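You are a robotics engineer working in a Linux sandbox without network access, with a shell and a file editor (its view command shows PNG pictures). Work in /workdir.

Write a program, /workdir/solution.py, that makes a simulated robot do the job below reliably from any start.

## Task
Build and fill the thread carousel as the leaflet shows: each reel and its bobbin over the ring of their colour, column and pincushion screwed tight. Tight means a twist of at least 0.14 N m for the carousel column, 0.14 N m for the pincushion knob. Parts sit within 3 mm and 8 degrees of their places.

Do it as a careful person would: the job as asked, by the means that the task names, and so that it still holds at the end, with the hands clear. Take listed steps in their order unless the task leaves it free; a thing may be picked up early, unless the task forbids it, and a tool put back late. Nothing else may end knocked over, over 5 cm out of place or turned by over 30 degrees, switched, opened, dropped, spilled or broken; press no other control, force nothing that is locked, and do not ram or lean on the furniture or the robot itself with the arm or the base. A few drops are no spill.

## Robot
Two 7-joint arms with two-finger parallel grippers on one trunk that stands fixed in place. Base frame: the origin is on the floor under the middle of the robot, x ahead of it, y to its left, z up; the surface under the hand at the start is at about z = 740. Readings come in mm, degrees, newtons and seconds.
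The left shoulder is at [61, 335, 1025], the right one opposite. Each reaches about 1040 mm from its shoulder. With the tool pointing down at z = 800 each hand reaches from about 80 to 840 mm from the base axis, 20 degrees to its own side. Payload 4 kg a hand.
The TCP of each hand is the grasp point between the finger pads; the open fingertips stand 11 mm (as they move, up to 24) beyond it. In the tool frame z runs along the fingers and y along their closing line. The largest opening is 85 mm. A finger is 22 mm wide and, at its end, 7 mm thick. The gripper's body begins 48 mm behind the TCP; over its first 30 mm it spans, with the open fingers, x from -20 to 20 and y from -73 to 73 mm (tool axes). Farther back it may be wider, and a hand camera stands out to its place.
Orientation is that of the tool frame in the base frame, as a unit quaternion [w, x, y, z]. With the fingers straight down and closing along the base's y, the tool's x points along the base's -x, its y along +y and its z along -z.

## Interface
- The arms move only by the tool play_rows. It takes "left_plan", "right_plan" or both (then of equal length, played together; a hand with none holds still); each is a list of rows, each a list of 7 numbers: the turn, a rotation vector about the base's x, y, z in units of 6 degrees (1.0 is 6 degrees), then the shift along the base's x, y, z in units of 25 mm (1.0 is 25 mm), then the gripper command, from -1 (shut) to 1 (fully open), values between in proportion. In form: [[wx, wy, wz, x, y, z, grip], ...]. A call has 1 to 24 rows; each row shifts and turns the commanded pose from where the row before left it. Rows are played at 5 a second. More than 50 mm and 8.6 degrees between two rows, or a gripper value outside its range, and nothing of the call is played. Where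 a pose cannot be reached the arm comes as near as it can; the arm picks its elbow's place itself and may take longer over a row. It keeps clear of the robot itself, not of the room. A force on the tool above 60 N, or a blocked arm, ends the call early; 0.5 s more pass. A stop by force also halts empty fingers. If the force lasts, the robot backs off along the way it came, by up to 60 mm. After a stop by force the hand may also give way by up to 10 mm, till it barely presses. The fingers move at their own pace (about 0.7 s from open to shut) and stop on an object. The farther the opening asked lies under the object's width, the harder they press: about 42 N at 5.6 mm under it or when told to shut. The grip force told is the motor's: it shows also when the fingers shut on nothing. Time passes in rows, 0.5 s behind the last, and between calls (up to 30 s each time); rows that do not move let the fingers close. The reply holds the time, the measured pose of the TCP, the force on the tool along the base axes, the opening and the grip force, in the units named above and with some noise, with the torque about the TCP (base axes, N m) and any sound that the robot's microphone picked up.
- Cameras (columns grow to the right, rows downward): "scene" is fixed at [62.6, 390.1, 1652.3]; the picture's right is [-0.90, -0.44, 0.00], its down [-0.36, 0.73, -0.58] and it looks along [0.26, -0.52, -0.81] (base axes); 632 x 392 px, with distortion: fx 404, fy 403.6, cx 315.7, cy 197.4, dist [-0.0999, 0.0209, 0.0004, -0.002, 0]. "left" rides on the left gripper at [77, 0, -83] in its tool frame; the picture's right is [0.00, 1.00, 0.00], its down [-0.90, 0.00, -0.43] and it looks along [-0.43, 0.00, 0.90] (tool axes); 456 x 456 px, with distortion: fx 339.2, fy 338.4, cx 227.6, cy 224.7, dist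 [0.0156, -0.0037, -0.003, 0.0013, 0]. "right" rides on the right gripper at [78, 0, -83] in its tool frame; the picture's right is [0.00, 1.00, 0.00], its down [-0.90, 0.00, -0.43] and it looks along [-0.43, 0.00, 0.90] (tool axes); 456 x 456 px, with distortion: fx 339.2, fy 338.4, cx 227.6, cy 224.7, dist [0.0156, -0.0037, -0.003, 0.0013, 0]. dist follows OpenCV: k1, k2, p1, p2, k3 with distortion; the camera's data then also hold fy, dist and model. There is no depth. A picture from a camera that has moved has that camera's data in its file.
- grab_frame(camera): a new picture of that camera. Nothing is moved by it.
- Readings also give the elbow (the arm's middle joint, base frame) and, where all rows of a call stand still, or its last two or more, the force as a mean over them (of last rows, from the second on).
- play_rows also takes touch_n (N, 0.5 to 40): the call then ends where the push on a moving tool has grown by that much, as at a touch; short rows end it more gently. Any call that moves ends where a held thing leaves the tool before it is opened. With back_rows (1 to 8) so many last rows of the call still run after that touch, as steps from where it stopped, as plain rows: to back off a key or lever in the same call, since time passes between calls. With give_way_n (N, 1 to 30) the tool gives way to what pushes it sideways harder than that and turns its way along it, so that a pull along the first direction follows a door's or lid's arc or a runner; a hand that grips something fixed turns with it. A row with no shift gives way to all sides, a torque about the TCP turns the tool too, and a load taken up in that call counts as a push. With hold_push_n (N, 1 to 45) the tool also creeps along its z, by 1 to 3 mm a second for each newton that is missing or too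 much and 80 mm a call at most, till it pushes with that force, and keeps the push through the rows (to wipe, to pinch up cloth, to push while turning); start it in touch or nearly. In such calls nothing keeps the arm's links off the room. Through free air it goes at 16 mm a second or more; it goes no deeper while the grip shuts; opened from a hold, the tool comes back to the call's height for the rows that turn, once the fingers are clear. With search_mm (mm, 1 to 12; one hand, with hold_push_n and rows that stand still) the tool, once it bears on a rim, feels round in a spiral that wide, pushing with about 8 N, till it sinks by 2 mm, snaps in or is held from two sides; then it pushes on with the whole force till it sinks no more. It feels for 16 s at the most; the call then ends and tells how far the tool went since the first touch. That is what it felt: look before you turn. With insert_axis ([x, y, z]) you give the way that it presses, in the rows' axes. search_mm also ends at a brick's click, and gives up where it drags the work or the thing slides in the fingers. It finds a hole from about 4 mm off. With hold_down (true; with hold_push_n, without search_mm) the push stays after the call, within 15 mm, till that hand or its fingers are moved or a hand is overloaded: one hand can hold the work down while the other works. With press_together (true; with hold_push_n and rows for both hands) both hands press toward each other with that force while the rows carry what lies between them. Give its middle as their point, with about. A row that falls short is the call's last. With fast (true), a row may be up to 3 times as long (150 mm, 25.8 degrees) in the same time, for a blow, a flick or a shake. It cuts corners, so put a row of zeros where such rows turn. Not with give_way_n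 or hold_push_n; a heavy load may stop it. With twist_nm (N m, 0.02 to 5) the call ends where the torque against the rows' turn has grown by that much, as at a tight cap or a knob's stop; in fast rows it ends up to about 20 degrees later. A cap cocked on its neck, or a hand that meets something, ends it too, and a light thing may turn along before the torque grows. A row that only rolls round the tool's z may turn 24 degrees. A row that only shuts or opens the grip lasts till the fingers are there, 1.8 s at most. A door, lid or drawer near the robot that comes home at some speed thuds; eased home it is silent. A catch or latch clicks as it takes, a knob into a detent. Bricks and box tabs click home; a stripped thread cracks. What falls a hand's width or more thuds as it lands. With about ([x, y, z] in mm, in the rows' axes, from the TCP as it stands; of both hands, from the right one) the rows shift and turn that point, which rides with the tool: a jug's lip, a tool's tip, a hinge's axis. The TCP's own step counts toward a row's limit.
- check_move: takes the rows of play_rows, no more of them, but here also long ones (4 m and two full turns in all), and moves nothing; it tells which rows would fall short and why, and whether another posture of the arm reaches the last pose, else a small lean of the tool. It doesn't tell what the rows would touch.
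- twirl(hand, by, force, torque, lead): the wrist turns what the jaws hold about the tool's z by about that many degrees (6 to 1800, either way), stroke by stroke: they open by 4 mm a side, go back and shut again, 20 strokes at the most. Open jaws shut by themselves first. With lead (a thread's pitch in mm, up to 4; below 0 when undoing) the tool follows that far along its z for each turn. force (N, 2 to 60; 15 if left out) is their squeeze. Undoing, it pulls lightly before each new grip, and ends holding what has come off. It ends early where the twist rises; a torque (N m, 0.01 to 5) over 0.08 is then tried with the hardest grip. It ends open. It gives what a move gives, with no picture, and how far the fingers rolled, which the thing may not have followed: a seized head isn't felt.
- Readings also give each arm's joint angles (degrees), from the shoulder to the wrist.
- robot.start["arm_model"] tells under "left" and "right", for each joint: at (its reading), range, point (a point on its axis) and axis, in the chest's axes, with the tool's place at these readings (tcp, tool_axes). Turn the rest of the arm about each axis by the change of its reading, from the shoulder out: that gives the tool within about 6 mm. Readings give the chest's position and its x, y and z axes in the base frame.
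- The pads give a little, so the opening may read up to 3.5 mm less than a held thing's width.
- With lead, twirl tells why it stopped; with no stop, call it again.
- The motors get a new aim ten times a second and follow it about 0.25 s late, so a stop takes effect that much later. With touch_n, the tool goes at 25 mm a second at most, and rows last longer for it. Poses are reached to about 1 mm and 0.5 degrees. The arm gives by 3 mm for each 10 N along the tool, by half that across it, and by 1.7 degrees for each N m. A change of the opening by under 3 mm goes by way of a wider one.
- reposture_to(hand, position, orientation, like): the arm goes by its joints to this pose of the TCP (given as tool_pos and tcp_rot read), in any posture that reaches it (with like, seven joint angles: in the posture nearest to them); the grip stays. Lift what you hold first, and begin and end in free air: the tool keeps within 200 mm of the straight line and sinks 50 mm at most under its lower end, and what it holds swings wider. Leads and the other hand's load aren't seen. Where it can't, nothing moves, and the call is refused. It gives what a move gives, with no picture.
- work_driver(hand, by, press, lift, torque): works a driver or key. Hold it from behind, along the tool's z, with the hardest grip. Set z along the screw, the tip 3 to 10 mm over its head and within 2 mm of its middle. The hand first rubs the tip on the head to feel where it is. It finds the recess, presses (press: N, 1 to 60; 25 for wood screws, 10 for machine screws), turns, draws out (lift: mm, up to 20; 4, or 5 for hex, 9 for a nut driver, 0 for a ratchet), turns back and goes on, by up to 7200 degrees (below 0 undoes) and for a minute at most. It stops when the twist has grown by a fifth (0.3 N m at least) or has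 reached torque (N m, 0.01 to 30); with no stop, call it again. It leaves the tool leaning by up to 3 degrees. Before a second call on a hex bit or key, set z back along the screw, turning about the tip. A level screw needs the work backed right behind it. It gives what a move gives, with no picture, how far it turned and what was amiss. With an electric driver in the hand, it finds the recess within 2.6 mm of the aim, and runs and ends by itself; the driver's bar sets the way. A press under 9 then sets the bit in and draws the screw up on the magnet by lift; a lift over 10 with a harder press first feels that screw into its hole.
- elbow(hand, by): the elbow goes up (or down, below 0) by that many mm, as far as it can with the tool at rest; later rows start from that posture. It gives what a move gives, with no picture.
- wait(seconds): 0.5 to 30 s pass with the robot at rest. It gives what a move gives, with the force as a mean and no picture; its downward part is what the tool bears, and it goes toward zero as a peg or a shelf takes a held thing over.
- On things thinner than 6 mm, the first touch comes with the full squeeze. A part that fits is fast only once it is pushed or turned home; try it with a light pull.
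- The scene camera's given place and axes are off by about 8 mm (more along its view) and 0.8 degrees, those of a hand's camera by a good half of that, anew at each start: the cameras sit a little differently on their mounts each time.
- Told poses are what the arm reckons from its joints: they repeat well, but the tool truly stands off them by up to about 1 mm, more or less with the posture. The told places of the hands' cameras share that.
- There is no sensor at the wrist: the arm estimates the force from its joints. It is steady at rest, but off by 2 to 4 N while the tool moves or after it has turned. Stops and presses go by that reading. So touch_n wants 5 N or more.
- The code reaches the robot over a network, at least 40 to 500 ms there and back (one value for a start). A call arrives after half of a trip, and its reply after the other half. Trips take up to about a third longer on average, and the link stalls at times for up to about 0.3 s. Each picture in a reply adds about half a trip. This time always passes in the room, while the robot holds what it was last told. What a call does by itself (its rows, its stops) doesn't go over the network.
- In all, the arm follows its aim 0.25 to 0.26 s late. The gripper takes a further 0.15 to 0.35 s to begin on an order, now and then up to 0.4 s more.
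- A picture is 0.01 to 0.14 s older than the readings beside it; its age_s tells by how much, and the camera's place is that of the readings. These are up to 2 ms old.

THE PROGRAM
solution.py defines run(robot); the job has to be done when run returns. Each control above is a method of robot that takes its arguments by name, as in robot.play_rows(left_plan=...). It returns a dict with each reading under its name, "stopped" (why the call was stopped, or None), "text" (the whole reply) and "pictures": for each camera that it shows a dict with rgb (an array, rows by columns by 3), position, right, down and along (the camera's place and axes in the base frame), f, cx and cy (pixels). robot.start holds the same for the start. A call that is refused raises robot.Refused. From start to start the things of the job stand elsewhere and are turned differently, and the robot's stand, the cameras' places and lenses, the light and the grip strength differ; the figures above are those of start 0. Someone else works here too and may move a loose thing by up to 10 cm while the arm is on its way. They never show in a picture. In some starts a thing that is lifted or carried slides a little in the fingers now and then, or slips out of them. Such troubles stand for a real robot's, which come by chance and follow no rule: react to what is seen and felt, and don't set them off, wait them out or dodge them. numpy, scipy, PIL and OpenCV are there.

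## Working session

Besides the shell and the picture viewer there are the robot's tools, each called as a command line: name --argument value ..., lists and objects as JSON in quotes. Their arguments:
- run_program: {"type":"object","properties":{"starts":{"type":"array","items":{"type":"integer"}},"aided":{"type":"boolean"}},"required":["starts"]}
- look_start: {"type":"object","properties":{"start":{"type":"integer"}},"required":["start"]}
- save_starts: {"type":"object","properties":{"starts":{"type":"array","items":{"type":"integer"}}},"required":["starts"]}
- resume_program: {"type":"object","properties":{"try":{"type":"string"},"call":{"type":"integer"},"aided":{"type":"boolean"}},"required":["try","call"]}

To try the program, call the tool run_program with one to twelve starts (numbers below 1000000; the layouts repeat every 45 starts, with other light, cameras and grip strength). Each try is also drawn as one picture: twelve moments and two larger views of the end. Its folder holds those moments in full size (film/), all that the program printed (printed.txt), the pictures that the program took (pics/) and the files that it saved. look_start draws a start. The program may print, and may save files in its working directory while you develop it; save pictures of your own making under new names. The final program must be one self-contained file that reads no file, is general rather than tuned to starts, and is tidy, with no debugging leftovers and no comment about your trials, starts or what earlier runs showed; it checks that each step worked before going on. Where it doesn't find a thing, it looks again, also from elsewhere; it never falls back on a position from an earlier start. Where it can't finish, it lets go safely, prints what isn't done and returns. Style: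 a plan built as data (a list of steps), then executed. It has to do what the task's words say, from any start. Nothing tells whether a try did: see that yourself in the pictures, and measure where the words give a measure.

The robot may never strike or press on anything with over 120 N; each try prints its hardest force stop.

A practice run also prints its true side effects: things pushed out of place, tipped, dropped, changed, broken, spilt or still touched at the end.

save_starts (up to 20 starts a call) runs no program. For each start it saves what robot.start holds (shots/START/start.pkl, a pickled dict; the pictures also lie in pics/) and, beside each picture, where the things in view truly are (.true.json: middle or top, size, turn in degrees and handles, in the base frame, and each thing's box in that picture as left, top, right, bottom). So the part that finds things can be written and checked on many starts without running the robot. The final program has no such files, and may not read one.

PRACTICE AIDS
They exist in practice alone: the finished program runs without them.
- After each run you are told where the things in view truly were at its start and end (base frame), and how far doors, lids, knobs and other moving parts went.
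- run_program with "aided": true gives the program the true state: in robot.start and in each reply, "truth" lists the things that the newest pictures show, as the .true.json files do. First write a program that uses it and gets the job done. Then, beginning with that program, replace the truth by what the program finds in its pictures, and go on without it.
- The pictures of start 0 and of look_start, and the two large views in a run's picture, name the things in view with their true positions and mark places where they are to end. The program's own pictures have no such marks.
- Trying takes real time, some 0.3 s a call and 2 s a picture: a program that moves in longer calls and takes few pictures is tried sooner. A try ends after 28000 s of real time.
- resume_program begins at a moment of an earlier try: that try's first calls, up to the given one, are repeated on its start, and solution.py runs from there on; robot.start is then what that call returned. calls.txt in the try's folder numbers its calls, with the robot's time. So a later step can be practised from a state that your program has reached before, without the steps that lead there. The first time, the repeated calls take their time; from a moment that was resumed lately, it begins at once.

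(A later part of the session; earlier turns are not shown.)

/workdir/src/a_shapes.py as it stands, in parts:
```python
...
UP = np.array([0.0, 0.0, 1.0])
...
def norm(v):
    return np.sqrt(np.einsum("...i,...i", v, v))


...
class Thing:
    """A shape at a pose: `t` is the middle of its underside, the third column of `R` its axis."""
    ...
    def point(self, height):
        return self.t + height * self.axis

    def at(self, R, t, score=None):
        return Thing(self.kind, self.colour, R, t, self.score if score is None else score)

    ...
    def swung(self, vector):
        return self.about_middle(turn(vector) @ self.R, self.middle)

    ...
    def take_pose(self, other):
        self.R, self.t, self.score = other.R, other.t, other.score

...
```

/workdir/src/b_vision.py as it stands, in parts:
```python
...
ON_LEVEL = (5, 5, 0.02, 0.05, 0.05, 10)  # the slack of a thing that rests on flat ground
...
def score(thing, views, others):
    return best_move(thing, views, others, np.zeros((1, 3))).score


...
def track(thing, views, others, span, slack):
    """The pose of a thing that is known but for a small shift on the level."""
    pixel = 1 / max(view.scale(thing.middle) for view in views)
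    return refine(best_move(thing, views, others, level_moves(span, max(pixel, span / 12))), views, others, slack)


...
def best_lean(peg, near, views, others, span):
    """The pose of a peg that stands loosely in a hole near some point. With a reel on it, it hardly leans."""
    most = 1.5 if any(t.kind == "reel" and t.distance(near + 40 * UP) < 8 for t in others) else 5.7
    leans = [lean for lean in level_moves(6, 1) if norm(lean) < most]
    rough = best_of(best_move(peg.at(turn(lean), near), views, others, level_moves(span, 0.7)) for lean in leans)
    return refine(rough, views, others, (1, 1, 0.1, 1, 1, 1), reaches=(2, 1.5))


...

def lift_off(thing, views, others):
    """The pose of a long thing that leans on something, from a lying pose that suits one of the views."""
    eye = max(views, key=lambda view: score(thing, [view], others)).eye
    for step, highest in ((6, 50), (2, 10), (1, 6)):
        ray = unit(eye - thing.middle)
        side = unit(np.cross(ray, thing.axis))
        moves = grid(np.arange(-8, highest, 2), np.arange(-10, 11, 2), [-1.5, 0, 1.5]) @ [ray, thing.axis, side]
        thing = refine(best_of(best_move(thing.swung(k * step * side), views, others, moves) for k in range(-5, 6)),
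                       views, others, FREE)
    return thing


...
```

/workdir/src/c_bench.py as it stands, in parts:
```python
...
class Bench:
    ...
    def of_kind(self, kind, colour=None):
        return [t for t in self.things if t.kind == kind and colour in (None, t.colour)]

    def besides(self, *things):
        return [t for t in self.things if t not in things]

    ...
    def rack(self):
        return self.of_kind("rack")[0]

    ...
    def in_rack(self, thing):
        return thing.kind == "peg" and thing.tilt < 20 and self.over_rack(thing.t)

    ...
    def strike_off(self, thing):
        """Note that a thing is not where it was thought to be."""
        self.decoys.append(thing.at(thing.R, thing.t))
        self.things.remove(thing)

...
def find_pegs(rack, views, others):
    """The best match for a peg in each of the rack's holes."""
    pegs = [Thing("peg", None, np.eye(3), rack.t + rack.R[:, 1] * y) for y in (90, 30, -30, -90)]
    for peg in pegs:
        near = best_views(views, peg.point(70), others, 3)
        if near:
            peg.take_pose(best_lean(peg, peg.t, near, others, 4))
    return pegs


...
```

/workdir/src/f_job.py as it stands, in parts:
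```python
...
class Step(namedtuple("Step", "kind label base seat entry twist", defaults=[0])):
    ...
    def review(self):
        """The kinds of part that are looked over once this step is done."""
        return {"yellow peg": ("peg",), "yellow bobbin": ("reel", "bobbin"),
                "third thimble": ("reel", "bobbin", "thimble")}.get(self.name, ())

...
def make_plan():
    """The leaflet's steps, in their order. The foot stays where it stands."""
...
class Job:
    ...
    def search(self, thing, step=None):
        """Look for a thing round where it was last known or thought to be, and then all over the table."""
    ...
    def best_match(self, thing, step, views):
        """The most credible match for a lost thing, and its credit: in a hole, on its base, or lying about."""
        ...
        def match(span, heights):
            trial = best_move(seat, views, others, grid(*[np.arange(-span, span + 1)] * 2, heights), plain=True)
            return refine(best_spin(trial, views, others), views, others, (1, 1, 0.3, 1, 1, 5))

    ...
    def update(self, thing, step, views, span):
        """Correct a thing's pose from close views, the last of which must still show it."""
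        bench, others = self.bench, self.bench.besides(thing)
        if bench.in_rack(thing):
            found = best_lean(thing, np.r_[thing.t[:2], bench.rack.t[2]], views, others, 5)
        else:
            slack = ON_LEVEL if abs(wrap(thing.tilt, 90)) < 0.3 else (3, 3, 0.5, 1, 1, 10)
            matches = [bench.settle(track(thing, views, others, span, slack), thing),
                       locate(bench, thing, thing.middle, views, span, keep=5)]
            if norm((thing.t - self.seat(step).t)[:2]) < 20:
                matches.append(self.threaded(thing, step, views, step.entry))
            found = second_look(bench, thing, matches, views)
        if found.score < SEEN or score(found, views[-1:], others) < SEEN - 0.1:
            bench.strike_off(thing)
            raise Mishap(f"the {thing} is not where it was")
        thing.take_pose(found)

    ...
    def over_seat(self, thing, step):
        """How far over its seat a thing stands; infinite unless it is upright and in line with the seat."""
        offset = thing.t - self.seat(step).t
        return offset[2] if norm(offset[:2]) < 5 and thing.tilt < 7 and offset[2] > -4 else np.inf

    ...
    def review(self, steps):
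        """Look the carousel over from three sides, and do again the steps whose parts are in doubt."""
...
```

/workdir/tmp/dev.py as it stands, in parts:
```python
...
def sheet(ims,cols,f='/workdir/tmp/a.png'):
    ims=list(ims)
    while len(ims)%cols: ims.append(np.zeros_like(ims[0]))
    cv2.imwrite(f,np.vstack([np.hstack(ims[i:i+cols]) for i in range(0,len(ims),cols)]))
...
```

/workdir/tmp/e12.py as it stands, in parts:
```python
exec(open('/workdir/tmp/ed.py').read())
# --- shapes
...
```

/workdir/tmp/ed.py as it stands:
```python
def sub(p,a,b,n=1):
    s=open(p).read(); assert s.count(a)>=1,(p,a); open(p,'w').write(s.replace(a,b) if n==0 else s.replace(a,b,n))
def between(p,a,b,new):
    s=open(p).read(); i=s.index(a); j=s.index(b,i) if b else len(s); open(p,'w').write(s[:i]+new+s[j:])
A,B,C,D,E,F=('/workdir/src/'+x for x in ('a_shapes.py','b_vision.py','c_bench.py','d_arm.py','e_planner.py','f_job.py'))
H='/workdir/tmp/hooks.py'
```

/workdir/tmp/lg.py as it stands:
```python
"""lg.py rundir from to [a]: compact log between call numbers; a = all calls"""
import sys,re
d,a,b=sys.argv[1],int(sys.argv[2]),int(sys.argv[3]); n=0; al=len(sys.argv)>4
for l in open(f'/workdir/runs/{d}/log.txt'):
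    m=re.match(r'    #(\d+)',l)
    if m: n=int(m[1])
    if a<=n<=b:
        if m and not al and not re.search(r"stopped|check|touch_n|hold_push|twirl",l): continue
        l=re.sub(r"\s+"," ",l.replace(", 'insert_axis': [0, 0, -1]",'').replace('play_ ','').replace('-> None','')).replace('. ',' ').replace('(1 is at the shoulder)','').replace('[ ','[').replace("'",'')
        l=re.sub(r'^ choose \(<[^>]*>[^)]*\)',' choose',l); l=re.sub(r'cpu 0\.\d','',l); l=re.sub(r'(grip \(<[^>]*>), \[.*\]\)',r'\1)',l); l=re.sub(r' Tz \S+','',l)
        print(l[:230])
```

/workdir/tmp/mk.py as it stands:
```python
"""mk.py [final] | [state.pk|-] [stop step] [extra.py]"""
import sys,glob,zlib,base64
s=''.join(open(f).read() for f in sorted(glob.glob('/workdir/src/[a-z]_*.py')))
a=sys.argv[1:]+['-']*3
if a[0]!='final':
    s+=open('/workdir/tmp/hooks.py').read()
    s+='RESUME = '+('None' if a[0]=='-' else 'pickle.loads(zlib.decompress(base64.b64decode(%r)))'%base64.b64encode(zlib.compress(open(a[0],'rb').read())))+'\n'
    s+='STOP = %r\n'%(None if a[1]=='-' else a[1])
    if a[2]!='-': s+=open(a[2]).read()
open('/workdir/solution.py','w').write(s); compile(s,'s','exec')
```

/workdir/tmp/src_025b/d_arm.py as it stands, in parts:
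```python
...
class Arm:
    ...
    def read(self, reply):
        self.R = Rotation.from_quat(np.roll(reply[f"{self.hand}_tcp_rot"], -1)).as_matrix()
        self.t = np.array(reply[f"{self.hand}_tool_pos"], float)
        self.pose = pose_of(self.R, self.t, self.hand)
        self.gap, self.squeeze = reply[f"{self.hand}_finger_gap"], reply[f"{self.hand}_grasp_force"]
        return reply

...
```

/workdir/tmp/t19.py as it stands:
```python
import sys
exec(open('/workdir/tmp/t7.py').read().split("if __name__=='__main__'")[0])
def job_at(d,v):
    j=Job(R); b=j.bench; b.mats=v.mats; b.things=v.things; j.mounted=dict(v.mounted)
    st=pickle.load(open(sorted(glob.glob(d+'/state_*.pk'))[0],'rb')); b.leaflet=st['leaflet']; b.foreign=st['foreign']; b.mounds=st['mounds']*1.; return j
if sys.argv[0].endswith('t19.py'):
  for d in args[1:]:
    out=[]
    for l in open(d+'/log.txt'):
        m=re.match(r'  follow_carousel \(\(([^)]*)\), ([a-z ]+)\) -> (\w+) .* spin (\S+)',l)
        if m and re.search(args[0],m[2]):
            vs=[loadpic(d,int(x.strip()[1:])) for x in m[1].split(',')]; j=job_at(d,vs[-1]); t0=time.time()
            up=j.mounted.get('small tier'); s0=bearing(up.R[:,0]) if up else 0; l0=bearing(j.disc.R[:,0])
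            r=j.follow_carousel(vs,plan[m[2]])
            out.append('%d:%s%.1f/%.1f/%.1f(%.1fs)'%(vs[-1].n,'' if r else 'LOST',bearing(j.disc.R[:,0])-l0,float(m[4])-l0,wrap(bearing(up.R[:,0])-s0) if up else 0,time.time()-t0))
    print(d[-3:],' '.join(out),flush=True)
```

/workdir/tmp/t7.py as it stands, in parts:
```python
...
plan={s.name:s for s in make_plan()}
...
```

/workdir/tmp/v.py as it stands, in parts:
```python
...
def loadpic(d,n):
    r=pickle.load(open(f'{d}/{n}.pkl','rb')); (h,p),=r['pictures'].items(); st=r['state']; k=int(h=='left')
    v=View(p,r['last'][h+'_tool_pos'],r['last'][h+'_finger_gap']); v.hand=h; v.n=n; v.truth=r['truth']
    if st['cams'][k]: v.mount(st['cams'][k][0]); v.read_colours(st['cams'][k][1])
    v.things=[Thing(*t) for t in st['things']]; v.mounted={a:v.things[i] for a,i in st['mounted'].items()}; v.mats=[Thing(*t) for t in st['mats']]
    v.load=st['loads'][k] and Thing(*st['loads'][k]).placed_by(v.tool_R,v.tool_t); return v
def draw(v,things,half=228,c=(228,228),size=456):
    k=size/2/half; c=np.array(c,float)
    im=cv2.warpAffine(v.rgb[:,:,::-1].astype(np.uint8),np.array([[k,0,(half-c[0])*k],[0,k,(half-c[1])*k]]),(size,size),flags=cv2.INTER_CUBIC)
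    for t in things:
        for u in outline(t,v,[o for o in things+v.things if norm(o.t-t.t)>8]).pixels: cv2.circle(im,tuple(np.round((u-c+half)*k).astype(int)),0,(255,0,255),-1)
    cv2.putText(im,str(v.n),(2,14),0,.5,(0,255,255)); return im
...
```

```bash
cd /workdir && cat > tmp/t33.py <<'E'
exec(open('/workdir/tmp/t19.py').read().split("if sys.argv[0].endswith('t19")[0])
for d in args:
    step=None
    for l in open(d+'/log.txt'):
        m=re.match(r'== (.*) after',l)
        if m: step=plan[m[1]]
        m=re.match(r'  (?:! )?update \(<peg \[([^\]]*)\] tilt (\S+) s (\S+)>, [a-z ]+, \(([^)]*)\), (\d+)\)',l)
        if m:
            vs=[loadpic(d,int(x.strip()[1:])) for x in m[4].split(',')]; j=job_at(d,vs[-1]); at=np.array(m[1].split(),float)
            cand=[t for t in j.bench.of_kind('peg') if t not in j.mounted.values()]
            if not cand or len(vs)<2: continue
            t=min(cand,key=lambda t:norm(t.t-at)); b=j.bench; o=b.besides(t)
            if not b.in_rack(t): continue
            hole=np.r_[t.t[:2],b.rack.t[2]]
            up=track(t.at(np.eye(3),hole),vs,o,5,ON_LEVEL); le=best_lean(t,hole,vs,o,5); l2=best_lean(t,hole,vs,o,1.4)
            c=[x for v in vs[::-1] for x in v.truth if 'peg' in x['name'] and 'centre' in x and norm(np.array(x['centre'])-t.middle)<25]
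            if not c: continue
            cc=np.array(c[0]['centre'])
            print(d[-3:],vs[-1].n,'T',c[0]['tilt'],' | '.join('s%.2f t%.1f mid%s 72:%s'%(x.score,x.tilt,(x.middle-cc).round(1)[:2],(x.point(72)-cc).round(1)[:2]) for x in (up,le,l2)),flush=True)
E
(python3 tmp/t33.py runs/025_start2{29,33,35} > tmp/o1 2>&1 &  python3 tmp/t33.py runs/025_start2{36,40,43} > tmp/o2 2>&1; wait); cat tmp/o1 tmp/o2
```

```text
229 166 T 4 s1.26 t0.0 mid[-1.3 -2.9] 72:[-1.3 -2.9] | s1.26 t0.5 mid[-1.2 -2.7] 72:[-1.2 -2.9] | s1.26 t0.5 mid[-1.2 -2.7] 72:[-1.2 -2.9]
229 240 T 6 s0.62 t0.0 mid[2.6 0.6] 72:[2.6 0.6] | s1.07 t4.8 mid[-3.4  1.1] 72:[-3.1 -1.4] | s0.92 t4.3 mid[-0.9  0.5] 72:[-2.7 -0.9]
229 267 T 0 s1.20 t0.0 mid[-0.8  0.2] 72:[-0.8  0.2] | s1.21 t1.6 mid[-1.4 -0.5] 72:[-0.9  0.2] | s1.21 t1.6 mid[-1.4 -0.5] 72:[-0.9  0.2]
229 351 T 0 s1.20 t0.0 mid[ 0.1 -0.2] 72:[ 0.1 -0.2] | s1.22 t2.6 mid[-0.6 -1.6] 72:[-0.1 -0.4] | s1.22 t2.6 mid[-0.6 -1.6] 72:[-0.1 -0.4]
233 165 T 0 s1.30 t0.0 mid[-1.2 -0.8] 72:[-1.2 -0.8] | s1.31 t0.7 mid[-1.4 -1.2] 72:[-1.2 -1. ] | s1.30 t0.2 mid[-1.2 -0.7] 72:[-1.1 -0.8]
233 199 T 0 s1.23 t0.0 mid[-1.8  0.3] 72:[-1.8  0.3] | s1.28 t2.9 mid[-3.8 -0.3] 72:[-2.3  0.1] | s1.25 t1.6 mid[-2.8  0. ] 72:[-2.   0.2]
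233 326 T 0 s1.20 t0.0 mid[-0.5 -0.1] 72:[-0.5 -0.1] | s1.18 t1.6 mid[-0.2  0.7] 72:[-0.5 -0. ] | s1.18 t1.6 mid[-0.2  0.7] 72:[-0.5 -0. ]
233 349 T 0 s1.21 t0.0 mid[-0.9  0.1] 72:[-0.9  0.1] | s1.22 t0.6 mid[-1.1 -0.3] 72:[-1.  -0.1] | s1.20 t0.3 mid[-0.8  0.2] 72:[-0.9  0.1]
233 383 T 0 s1.28 t0.0 mid[-1.3  0.2] 72:[-1.3  0.2] | s1.30 t1.2 mid[-1.6 -0.5] 72:[-1.4  0.1] | s1.30 t1.2 mid[-1.6 -0.5] 72:[-1.4  0.1]
235 124 T 0 s1.26 t0.0 mid[ 0.1 -0.3] 72:[ 0.1 -0.3] | s1.28 t1.2 mid[-0.2 -1.1] 72:[ 0.  -0.4] | s1.26 t0.6 mid[0.2 0.2] 72:[ 0.2 -0.1]
235 248 T 0 s1.23 t0.0 mid[0.1 0.4] 72:[0.1 0.4] | s1.27 t2.0 mid[-0.3 -1.1] 72:[-0.  -0.1] | s1.23 t0.1 mid[0.1 0.2] 72:[0.1 0.2]
235 271 T 0 s1.26 t0.0 mid[-0.9  0.4] 72:[-0.9  0.4] | s1.26 t1.3 mid[-1.8  0.4] 72:[-1.1  0.3] | s1.26 t1.3 mid[-1.8  0.4] 72:[-1.1  0.3]
235 324 T 0 s1.26 t0.0 mid[0.2 0.7] 72:[0.2 0.7] | s1.26 t0.2 mid[0.2 0.8] 72:[0.2 0.7] | s1.26 t0.1 mid[0.2 0.6] 72:[0.2 0.7]
236 144 T 0 s1.21 t0.0 mid[-0.1  1.4] 72:[-0.1  1.4] | s1.25 t2.7 mid[-0.8  3.2] 72:[-0.3  1.9] | s1.23 t1.3 mid[-0.4  2.2] 72:[-0.2  1.6]
236 169 T 0 s1.13 t0.0 mid[-1.  -0.2] 72:[-1.  -0.2] | s1.13 t0.2 mid[-1.1 -0.2] 72:[-1.  -0.2] | s1.13 t0.2 mid[-1.1 -0.2] 72:[-1.  -0.2]
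236 192 T 0 s1.14 t0.0 mid[-1.6  0.2] 72:[-1.6  0.2] | s1.18 t2.5 mid[-3.3 -0.3] 72:[-2.  0.] | s1.15 t0.4 mid[-1.9  0.1] 72:[-1.6  0.1]
236 249 T 0 s0.99 t0.0 mid[-0.8 -1.2] 72:[-0.8 -1.2] | s1.01 t0.6 mid[-1.  -1.5] 72:[-0.7 -1.4] | s1.01 t0.6 mid[-0.9 -1.4] 72:[-0.6 -1.4]
240 148 T 0 s1.23 t0.0 mid[-1.2  1.2] 72:[-1.2  1.2] | s1.22 t2.8 mid[-3.3  2.8] 72:[-2.1  1.9] | s1.24 t2.2 mid[-2.4  2.1] 72:[-1.5  1.4]
240 173 T 0 s1.21 t0.0 mid[-0.4 -0.7] 72:[-0.3 -0.7] | s1.24 t1.7 mid[-0.9 -1.8] 72:[-0.4 -1. ] | s1.21 t0.7 mid[-0.2 -0.3] 72:[-0.3 -0.7]
240 230 T 0 s1.25 t0.0 mid[-0.2 -0.7] 72:[-0.2 -0.7] | s1.27 t1.1 mid[-0.6 -1.3] 72:[-0.3 -0.8] | s1.25 t0.1 mid[-0.2 -0.6] 72:[-0.2 -0.7]
240 321 T 0 s1.23 t0.0 mid[-0.3 -0.5] 72:[-0.3 -0.5] | s1.24 t0.9 mid[-0.6 -1. ] 72:[-0.3 -0.6] | s1.23 t0.2 mid[-0.4 -0.6] 72:[-0.3 -0.5]
243 133 T 0 s0.91 t0.0 mid[-0.2 -0.1] 72:[-0.2 -0.1] | s0.91 t0.6 mid[-0.3 -0.4] 72:[-0.1 -0.1] | s0.91 t0.6 mid[-0.3 -0.4] 72:[-0.1 -0.1]
243 257 T 0 s1.21 t0.0 mid[ 0.1 -1.7] 72:[ 0.1 -1.7] | s1.27 t2.6 mid[-0.6 -3.3] 72:[-0.1 -2. ] | s1.25 t1.5 mid[-0.3 -2.6] 72:[ 0.  -1.9]
243 291 T 0 s1.15 t0.0 mid[ 0.2 -0.5] 72:[ 0.2 -0.5] | s1.19 t3.4 mid[-1.8  0.9] 72:[-0.3 -0.1] | s1.18 t2.1 mid[-1.   0.3] 72:[-0.1 -0.3]
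243 324 T 0 s1.29 t0.0 mid[ 0.3 -1.8] 72:[ 0.3 -1.8] | s1.30 t0.6 mid[ 0.2 -2.1] 72:[ 0.3 -1.8] | s1.30 t0.6 mid[ 0.2 -2.1] 72:[ 0.3 -1.8]
243 352 T 4 s1.09 t0.0 mid[1.1 0.6] 72:[1.1 0.6] | s1.27 t3.2 mid[-0.  -1.8] 72:[-0.1 -3.5] | s1.23 t5.2 mid[ 0.4 -0.5] 72:[ 0.  -3.2]
```

```bash
cd /workdir && python3 - <<'E'
exec(open('tmp/ed.py').read())
sub(B,'''def lift_off(thing''','''def stand_near(peg, near, views, others):
    """The pose of a peg in a hole near some point; upright, unless it clearly leans."""
    upright = track(peg.at(np.eye(3), near), views, others, 5, ON_LEVEL)
    leaning = best_lean(peg, near, views, others, 5)
    return leaning if leaning.score > upright.score + 0.1 else upright


def lift_off(thing''')
sub(C,"peg.take_pose(best_lean(peg, peg.t, near, others, 4))","peg.take_pose(stand_near(peg, peg.t, near, others))")
sub(F,"found = best_lean(thing, np.r_[thing.t[:2], bench.rack.t[2]], views, others, 5)","found = stand_near(thing, np.r_[thing.t[:2], bench.rack.t[2]], views, others)")
E
python3 tmp/lg.py 025_start240 318 372 | cut -c1-200 | head -40; python3 tmp/lg.py 025_start243 349 400 | cut -c1-200 | head -40
```

```text
 update (<peg [608.6 -212.4 748.5] tilt 0.1 s 1.12>, yellow peg, (v318, v321), 5) ERR [-0.3 -0.4 -0.5] tilt 0/0  
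 choose -> ([right cost 0.8 pick [608.8 -212.4 829.7 0 0.1 60 ] 0.1 place [585.7 91 849.2 0 -0 15 ] 0.5], True)  
 #324 889s r {touch_n: 7} n8 [608.7, -212.5, 829.8] F [1.0, 0.3, -1.3] g 14.0 0.2 
 grip (<peg [608.6 -212.4 748.5] tilt 0.1 s 1.12>) <peg [0.1 0 81.3] tilt 179.9 s 1.12>  
 #326 892s r {touch_n: 14} n5 [608.3, -212.4, 850.4] F [0.2, 0.8, -0.2] g 5.5 39.3 
 DROP peg [586.3 90.4 845 ] 
 recover (<peg [586.3 90.5 802.9] tilt 0.2 s 1.12>)  
 search (<peg [420.7 222.9 750.1] tilt 90.0 s 0.92>, yellow peg) cpu 1.7 
 choose -> ([right cost 14.3 pick [418.1 226.1 768.7 12.2 10.3 130.3] 0.9 place [590.6 72.9 847.8 71.5 19.2 -75 ] 4.2], True) cpu 3.4 
 follow_carousel ((v350, v353), yellow peg) -> True <large tier [532.6 123.6 764.7] tilt 0.3 s 1.05>[0 -0.3] spin 59.3  
 ! update (<peg [420.7 222.9 750.1] tilt 90.0 s 0.92>, yellow peg, (v356), 18) Mishap(the peg is not where it was) 
 recover (<peg [420.7 222.9 750.1] tilt 90.0 s 0.92>)  
 update (<peg [609.9 -164.8 771.1] tilt 0.3 s 0.87>, yellow peg, (v349, v352), 5) ERR [1 0 22.1] tilt 0/4  
 choose -> ([right cost 1.4 pick [608.8 -167.4 852.2 6.3 -3.4 60 ] 0.1 place [602.7 135.2 849.4 1.8 -6.8 15 ] 0.8], True)  
 #355 764s r {touch_n: 7} n7 [608.5, -167.5, 851.9] F [0.1, 0.4, 0.5] g 14.0 0.1 
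 grip (<peg [609.9 -164.8 771.1] tilt 0.3 s 0.87>) <peg [-6.9 -0 80.8] tilt 173.2 s 0.87>  
 #357 767s r {touch_n: 14} n5 [608.5, -167.2, 872.9] F [-0.7, -0.3, 0.4] g 0.0 32.9 
 #358 768s r n1 [608.5, -167.2, 872.7] F [-0.6, -0.4, -0.1] g 0.0 33.9 stopped in row 1 (right hand): the held thing left the tool 
 recover (<peg [609.8 -164.6 791.6] tilt 0.2 s 0.87>)  
 search (<peg [658.2 -359.2 743 ] tilt 90.0 s 0.88>, yellow peg) cpu 1.5 
 choose -> ([right cost 16.7 pick [645.2 -359.2 765 0 0 -0.1] 0.4 place [611 114.6 839.3 86.9 23.3 105 ] 7.1], True)  
 follow_carousel ((v372, v375), yellow peg) -> True <large tier [549.9 161.3 764.9] tilt 0.4 s 0.89>[0.2 0.4] spin 64.8  
 update (<peg [672.1 -364.5 743 ] tilt 90.0 s 0.70>, yellow peg, (v379), 18)  
 choose -> ([right cost 16.7 pick [659.2 -364 765 -0 -0 -2.2] 0.4 place [611.7 113.6 839.3 86.9 23.3 105 ] 7.1], True)  
 update (<peg [635.9 -361.7 743 ] tilt 90.0 s 0.73>, yellow peg, (v379, v382), 5) cpu 3.0 
 choose -> ([right cost 16.3 pick [707 -362 765 -0 -0 -0.2] 0.0 place [611.7 113.6 839.3 86.9 23.3 105 ] 7.1], True)  
 update (<peg [666.7 -361.9 743 ] tilt 90.0 s 0.79>, yellow peg, (v379, v382, v385), 5) cpu 2.1 
 choose -> ([right cost 20.7 pick [726.4 -362 765 -0 -0 -0.1] 1.5 place [611.7 113.6 828 86.9 23.3 105 ] 8.8], True)  
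 #388 828s r {touch_n: 7} n3 [726.5, -362.6, 765.0] F [0.3, -0.7, -0.9] g 14.0 0.0 
 ! grip (<peg [666.7 -361.9 743 ] tilt 90.0 s 0.79>) Mishap(the fingers missed the peg) 
 recover (<peg [666.7 -361.9 743 ] tilt 90.0 s 0.79>)  
 choose -> ([right cost 20.7 pick [726.4 -362 765 -0 -0 -0.1] 1.5 place [611.7 113.6 828 86.9 23.3 105 ] 8.8], True)  
 follow_carousel ((v398, v401), yellow peg) -> True <large tier [549.2 161.4 764.9] tilt 0.4 s 0.89>[0.2 0.4] spin 64.7  
```

```bash
cd /workdir && cat > tmp/t34.py <<'E'
exec(open('/workdir/tmp/t19.py').read().split("if sys.argv[0].endswith('t19")[0])
# t34.py dir step kind trail views
d,name,trail,ns=args[0],args[1],np.array(eval(args[2]),float),eval(args[3]); st=plan[name]
vs=[loadpic(d,n) for n in ns]; j=job_at(d,vs[-1]); j.trail=trail
t=Thing(st.kind,st.colour,np.eye(3),trail)
t0=time.process_time(); c,f=j.best_match(t,st,vs)
print(d[-3:],'credit %.2f'%c,f,f.middle,'tilt %.0f s%.2f'%(f.tilt,f.score),'rack',j.bench.rack.t,'%.1fs'%(time.process_time()-t0))
print([(x['centre'],x['tilt']) for v in vs for x in v.truth if NAMES[st.kind] in x['name'] and 'centre' in x])
sheet([draw(v,[f,j.bench.rack]) for v in vs],len(vs))
E
ls runs/025_start240/3[2-4]*.pkl runs/025_start243/3[5-6]*.pkl; python3 tmp/t34.py runs/025_start240 "yellow peg" "[586,90,845]" "[341,344]"; cp tmp/a.png tmp/b.png; python3 tmp/t34.py runs/025_start243 "yellow peg" "[609.8,-164.6,833]" "[366,369]"
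```

```text
runs/025_start240/321.pkl
runs/025_start240/329.pkl
runs/025_start240/33.pkl
runs/025_start240/341.pkl
runs/025_start240/344.pkl
runs/025_start243/35.pkl
runs/025_start243/352.pkl
runs/025_start243/366.pkl
runs/025_start243/369.pkl
240 credit 0.97 peg [540.3  87.9 777.7] tilt 89 s1.03 rack [ 608.4 -121.8  748.3] 19.7s
[([567.0, 176.0, 810.0], 4), ([481.0, 156.0, 810.0], 3), ([501.0, 70.0, 810.0], 180), ([543.0, 85.0, 782.0], 90), ([567.0, 176.0, 810.0], 4), ([481.0, 156.0, 810.0], 3), ([501.0, 70.0, 810.0], 180), ([543.0, 85.0, 782.0], 90)]
243 credit 1.16 peg [ 609.3 -163.8  790.6] tilt 0 s1.16 rack [609.  -74.1 748.6] 5.3s
[([575.0, 218.0, 810.0], 0), ([492.0, 189.0, 810.0], 0), ([522.0, 106.0, 810.0], 0), ([609.0, -163.0, 791.0], 0), ([575.0, 218.0, 810.0], 0), ([492.0, 189.0, 810.0], 0), ([522.0, 106.0, 810.0], 0), ([609.0, -163.0, 791.0], 0)]
```

```bash
cd /workdir && cat > tmp/t35.py <<'E'
exec(open('/workdir/tmp/t19.py').read().split("if sys.argv[0].endswith('t19")[0])
for d in args:
    out=[]; n=0
    for l in open(d+'/log.txt'):
        m=re.match(r'  follow_carousel \(\(([^)]*)\), ([a-z ]+)\) -> (\w+) .* spin (\S+)',l)
        if m:
            vs=[loadpic(d,int(x.strip()[1:])) for x in m[1].split(',')]; j=job_at(d,vs[-1])
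            disc=j.disc; q=[score(disc.swung(a*UP),vs,j.bench.besides(disc)) for a in (0,90,180,270)]; n+=1
            if q[0]-max(q[1:])<(0.02 if disc.kind!='foot' else -0.015): out.append('%d %s(%d) %.2f %.2f;'%(vs[-1].n,m[2],len(vs),q[0],q[0]-max(q[1:])))
    print(d[-3:],n,' '.join(out),flush=True)
E
(python3 tmp/t35.py runs/025_start2{29,33,35,36,40,42} > tmp/o1 2>&1 &  python3 tmp/t35.py runs/025_start2{43,47,48,50,52,55} > tmp/o2 2>&1; wait); cat tmp/o1 tmp/o2 | cut -c1-1200
```

```text
229 47 144 column(2) 0.91 -0.17; 157 column(1) 0.86 -0.17; 177 green peg(2) 0.61 -0.14; 187 green peg(2) 0.82 -0.16; 197 green peg(2) 0.84 -0.15; 207 green peg(2) 0.90 -0.15; 217 green peg(2) 0.86 -0.14; 227 green peg(2) 0.89 -0.15; 233 green peg(1) 0.65 -0.14; 255 blue peg(2) 0.76 -0.13; 260 blue peg(1) 0.83 -0.14; 293 red peg(2) 0.87 -0.15; 324 red peg(2) 0.79 -0.10; 343 red peg(1) 0.39 0.01; 362 yellow peg(2) 0.83 -0.16; 367 yellow peg(1) 0.75 -0.14; 385 green reel(2) 0.82 -0.15; 441 green reel(2) 0.71 -0.15; 446 green reel(1) 0.80 -0.16; 490 blue reel(2) 0.77 -0.13; 495 blue reel(1) 0.57 -0.07; 515 red reel(2) 0.62 -0.10; 520 red reel(1) 0.65 -0.05; 539 yellow reel(2) 0.86 -0.11; 544 yellow reel(1) 0.61 -0.07; 564 green bobbin(2) 0.73 -0.06; 569 green bobbin(1) 0.69 -0.09; 707 yellow bobbin(2) 0.70 -0.08; 712 yellow bobbin(1) 0.75 -0.10; 731 yellow bobbin(2) 0.70 -0.06; 736 yellow bobbin(1) 0.72 -0.13; 743 small tier(2) 0.90 -0.09; 775 small tier(2) 0.88 -0.10; 794 small tier(1) 0.72 -0.05; 846 knob(2) 0.75 -0.07; 860 knob(1) 0.58 -0.03; 922 first thimble(1) 0.61 -0.06; 927 first thimble(1) 0.74 -0.12; 945 second thimble(1) 0.58 -0.07; 950 second thimble(1) 0.76 -0.08; 968 thir
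233 55 594 yellow peg(1) 0.16 -0.00;
235 32 
236 56 103 column(2) 0.96 -0.17; 136 column(1) 0.68 -0.14; 155 green peg(2) 0.89 -0.16; 160 green peg(1) 0.82 -0.16; 180 blue peg(2) 0.93 -0.15; 185 blue peg(1) 0.85 -0.15; 218 red peg(2) 0.82 -0.12; 239 red peg(1) 0.33 -0.03; 276 yellow peg(2) 0.75 -0.11; 330 yellow peg(2) 0.75 -0.13; 349 yellow peg(2) 0.78 -0.14; 389 yellow peg(2) 0.55 -0.07; 417 yellow peg(2) 0.57 -0.04; 433 yellow peg(2) 0.76 -0.13; 453 yellow peg(2) 0.66 -0.14; 463 yellow peg(2) 0.52 -0.07; 473 yellow peg(2) 0.54 -0.06; 483 yellow peg(2) 0.58 -0.04; 493 yellow peg(2) 0.55 -0.06; 503 yellow peg(2) 0.54 -0.05; 513 yellow peg(2) 0.53 -0.05; 523 yellow peg(2) 0.60 -0.13; 534 yellow peg(2) 0.49 -0.07; 544 yellow peg(2) 0.67 -0.14; 554 yellow peg(2) 0.66 -0.14; 564 yellow peg(2) 0.68 -0.13; 574 yellow peg(2) 0.68 -0.12; 584 yellow peg(2) 0.56 -0.10; 594 yellow peg(2) 0.60 -0.12; 604 yellow peg(2) 0.69 -0.13; 683 green reel(2) 0.61 -0.12; 688 green reel(1) 0.74 -0.10; 766 blue reel(2) 0.87 -0.14; 771 blue reel(1) 0.71 -0.11; 791 red reel(2) 0.86 -0.13; 796 red reel(1) 0.71 -0.11; 865 yellow reel(2) 0.84 -0.10; 870 yellow reel(1) 0.61 -0.06; 890 green bobbin(2) 0.80 -0.08; 895 green bobbin(1) 0.60 -0.08; 915 blue bobb
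240 47 83 washer(1) 0.84 -0.02; 220 blue peg(1) 0.41 -0.04;
242 43 115 large tier(1) 0.18 -0.03;
243 35 96 large tier(1) 0.21 -0.02;
247 41 118 large tier(1) 0.18 -0.03;
248 45 145 large tier(1) 0.13 -0.04; 192 column(1) 0.90 -0.16; 212 green peg(2) 0.95 -0.14; 217 green peg(1) 0.78 -0.14; 257 blue peg(2) 0.78 -0.11; 279 blue peg(2) 0.91 -0.14; 350 red peg(2) 0.77 -0.15; 356 red peg(1) 0.78 -0.12; 390 yellow peg(2) 0.88 -0.14; 418 yellow peg(2) 0.89 -0.11; 458 green reel(2) 0.51 -0.09; 549 blue reel(2) 0.79 -0.16; 554 blue reel(1) 0.58 -0.10; 574 red reel(2) 0.84 -0.14; 579 red reel(1) 0.72 -0.09; 599 yellow reel(2) 0.86 -0.12; 604 yellow reel(1) 0.60 -0.04; 710 green bobbin(2) 0.75 -0.13; 715 green bobbin(1) 0.69 -0.11; 764 blue bobbin(2) 0.74 -0.07; 769 blue bobbin(1) 0.67 -0.10; 787 red bobbin(2) 0.82 -0.09; 792 red bobbin(1) 0.65 -0.06; 840 yellow bobbin(2) 0.86 -0.10; 845 yellow bobbin(1) 0.61 -0.04; 852 small tier(2) 0.86 -0.08; 886 small tier(2) 0.87 -0.12; 905 small tier(1) 0.75 -0.10; 945 knob(2) 0.86 -0.10; 959 knob(1) 0.69 -0.07; 978 first thimble(2) 0.75 -0.08; 983 first thimble(1) 0.63 -0.04; 1000 second thimble(1) 0.70 -0.09; 1005 second thimble(1) 0.78 -0.09; 1070 third thimble(1) 0.74 -0.08; 1075 third thimble(1) 0.77 -0.08; 1085 third thimble(3) 0.96 -0.09; 1105 yellow bobbin(2) 0.78 -0.04; 1110 yellow bobbin(1) 0.00 0.00;
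250 41 
252 47 315 yellow peg(1) 0.49 -0.01;
255 49 172 green peg(1) 0.40 0.01; 1114 third thimble(1) 0.65 0.02;
```

```bash
cd /workdir && cat > tmp/t36.py <<'E'
exec(open('/workdir/tmp/t19.py').read().split("if sys.argv[0].endswith('t19")[0])
steps=make_plan()
for d in args:
    L=open(d+'/log.txt').read()
    m=re.search(r'follow_carousel \(\((v\d+, v\d+, v\d+)\), third thimble.*\n  review',L)
    if not m: continue
    vs=[loadpic(d,int(x.strip()[1:])) for x in m[1].split(',')]; j=job_at(d,vs[-1])
    j.look_round=lambda *a: vs
    j.carry_out=lambda s,t: print('  redo',s.name)
    t0=time.process_time(); j.review(steps); print(d[-3:],'review %.1fs'%(time.process_time()-t0))
    j=job_at(d,vs[-1]); j.look_round=lambda *a: vs; j.look_all_over=lambda *a: vs
    for name in ('red bobbin','third thimble','knob','small tier'):
        t=j.mounted.pop(name); j.bench.strike_off(t); j.bench.decoys=[]; j.trail=t.middle; t0=time.process_time()
        try: j.search(t,plan[name])
        except Mishap as e: print(e); j.bench.things.append(t)
        j.mounted[name]=t
        print('  ',name,'%.2f'%t.score,'over seat %.1f'%j.over_seat(t,plan[name]),'%.1fs'%(time.process_time()-t0),flush=True)
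E
(python3 tmp/t36.py runs/025_start2{35,42} > tmp/o1 2>&1 &  python3 tmp/t36.py runs/025_start2{50,47} > tmp/o2 2>&1; wait); cat tmp/o1 tmp/o2 | cut -c1-300
```

```text
  redo blue bobbin
250 review 10.3s
   red bobbin 0.93 over seat 0.3 13.1s
   third thimble 0.98 over seat 0.6 0.6s
   knob 0.91 over seat 0.2 26.7s
   small tier 0.92 over seat 0.4 43.4s
```

```bash
cd /workdir && python3 tmp/mk.py && tail -3 solution.py
```

```text
        log(traceback.format_exc()); print(traceback.format_exc()[-300:])
RESUME = None
STOP = None
```

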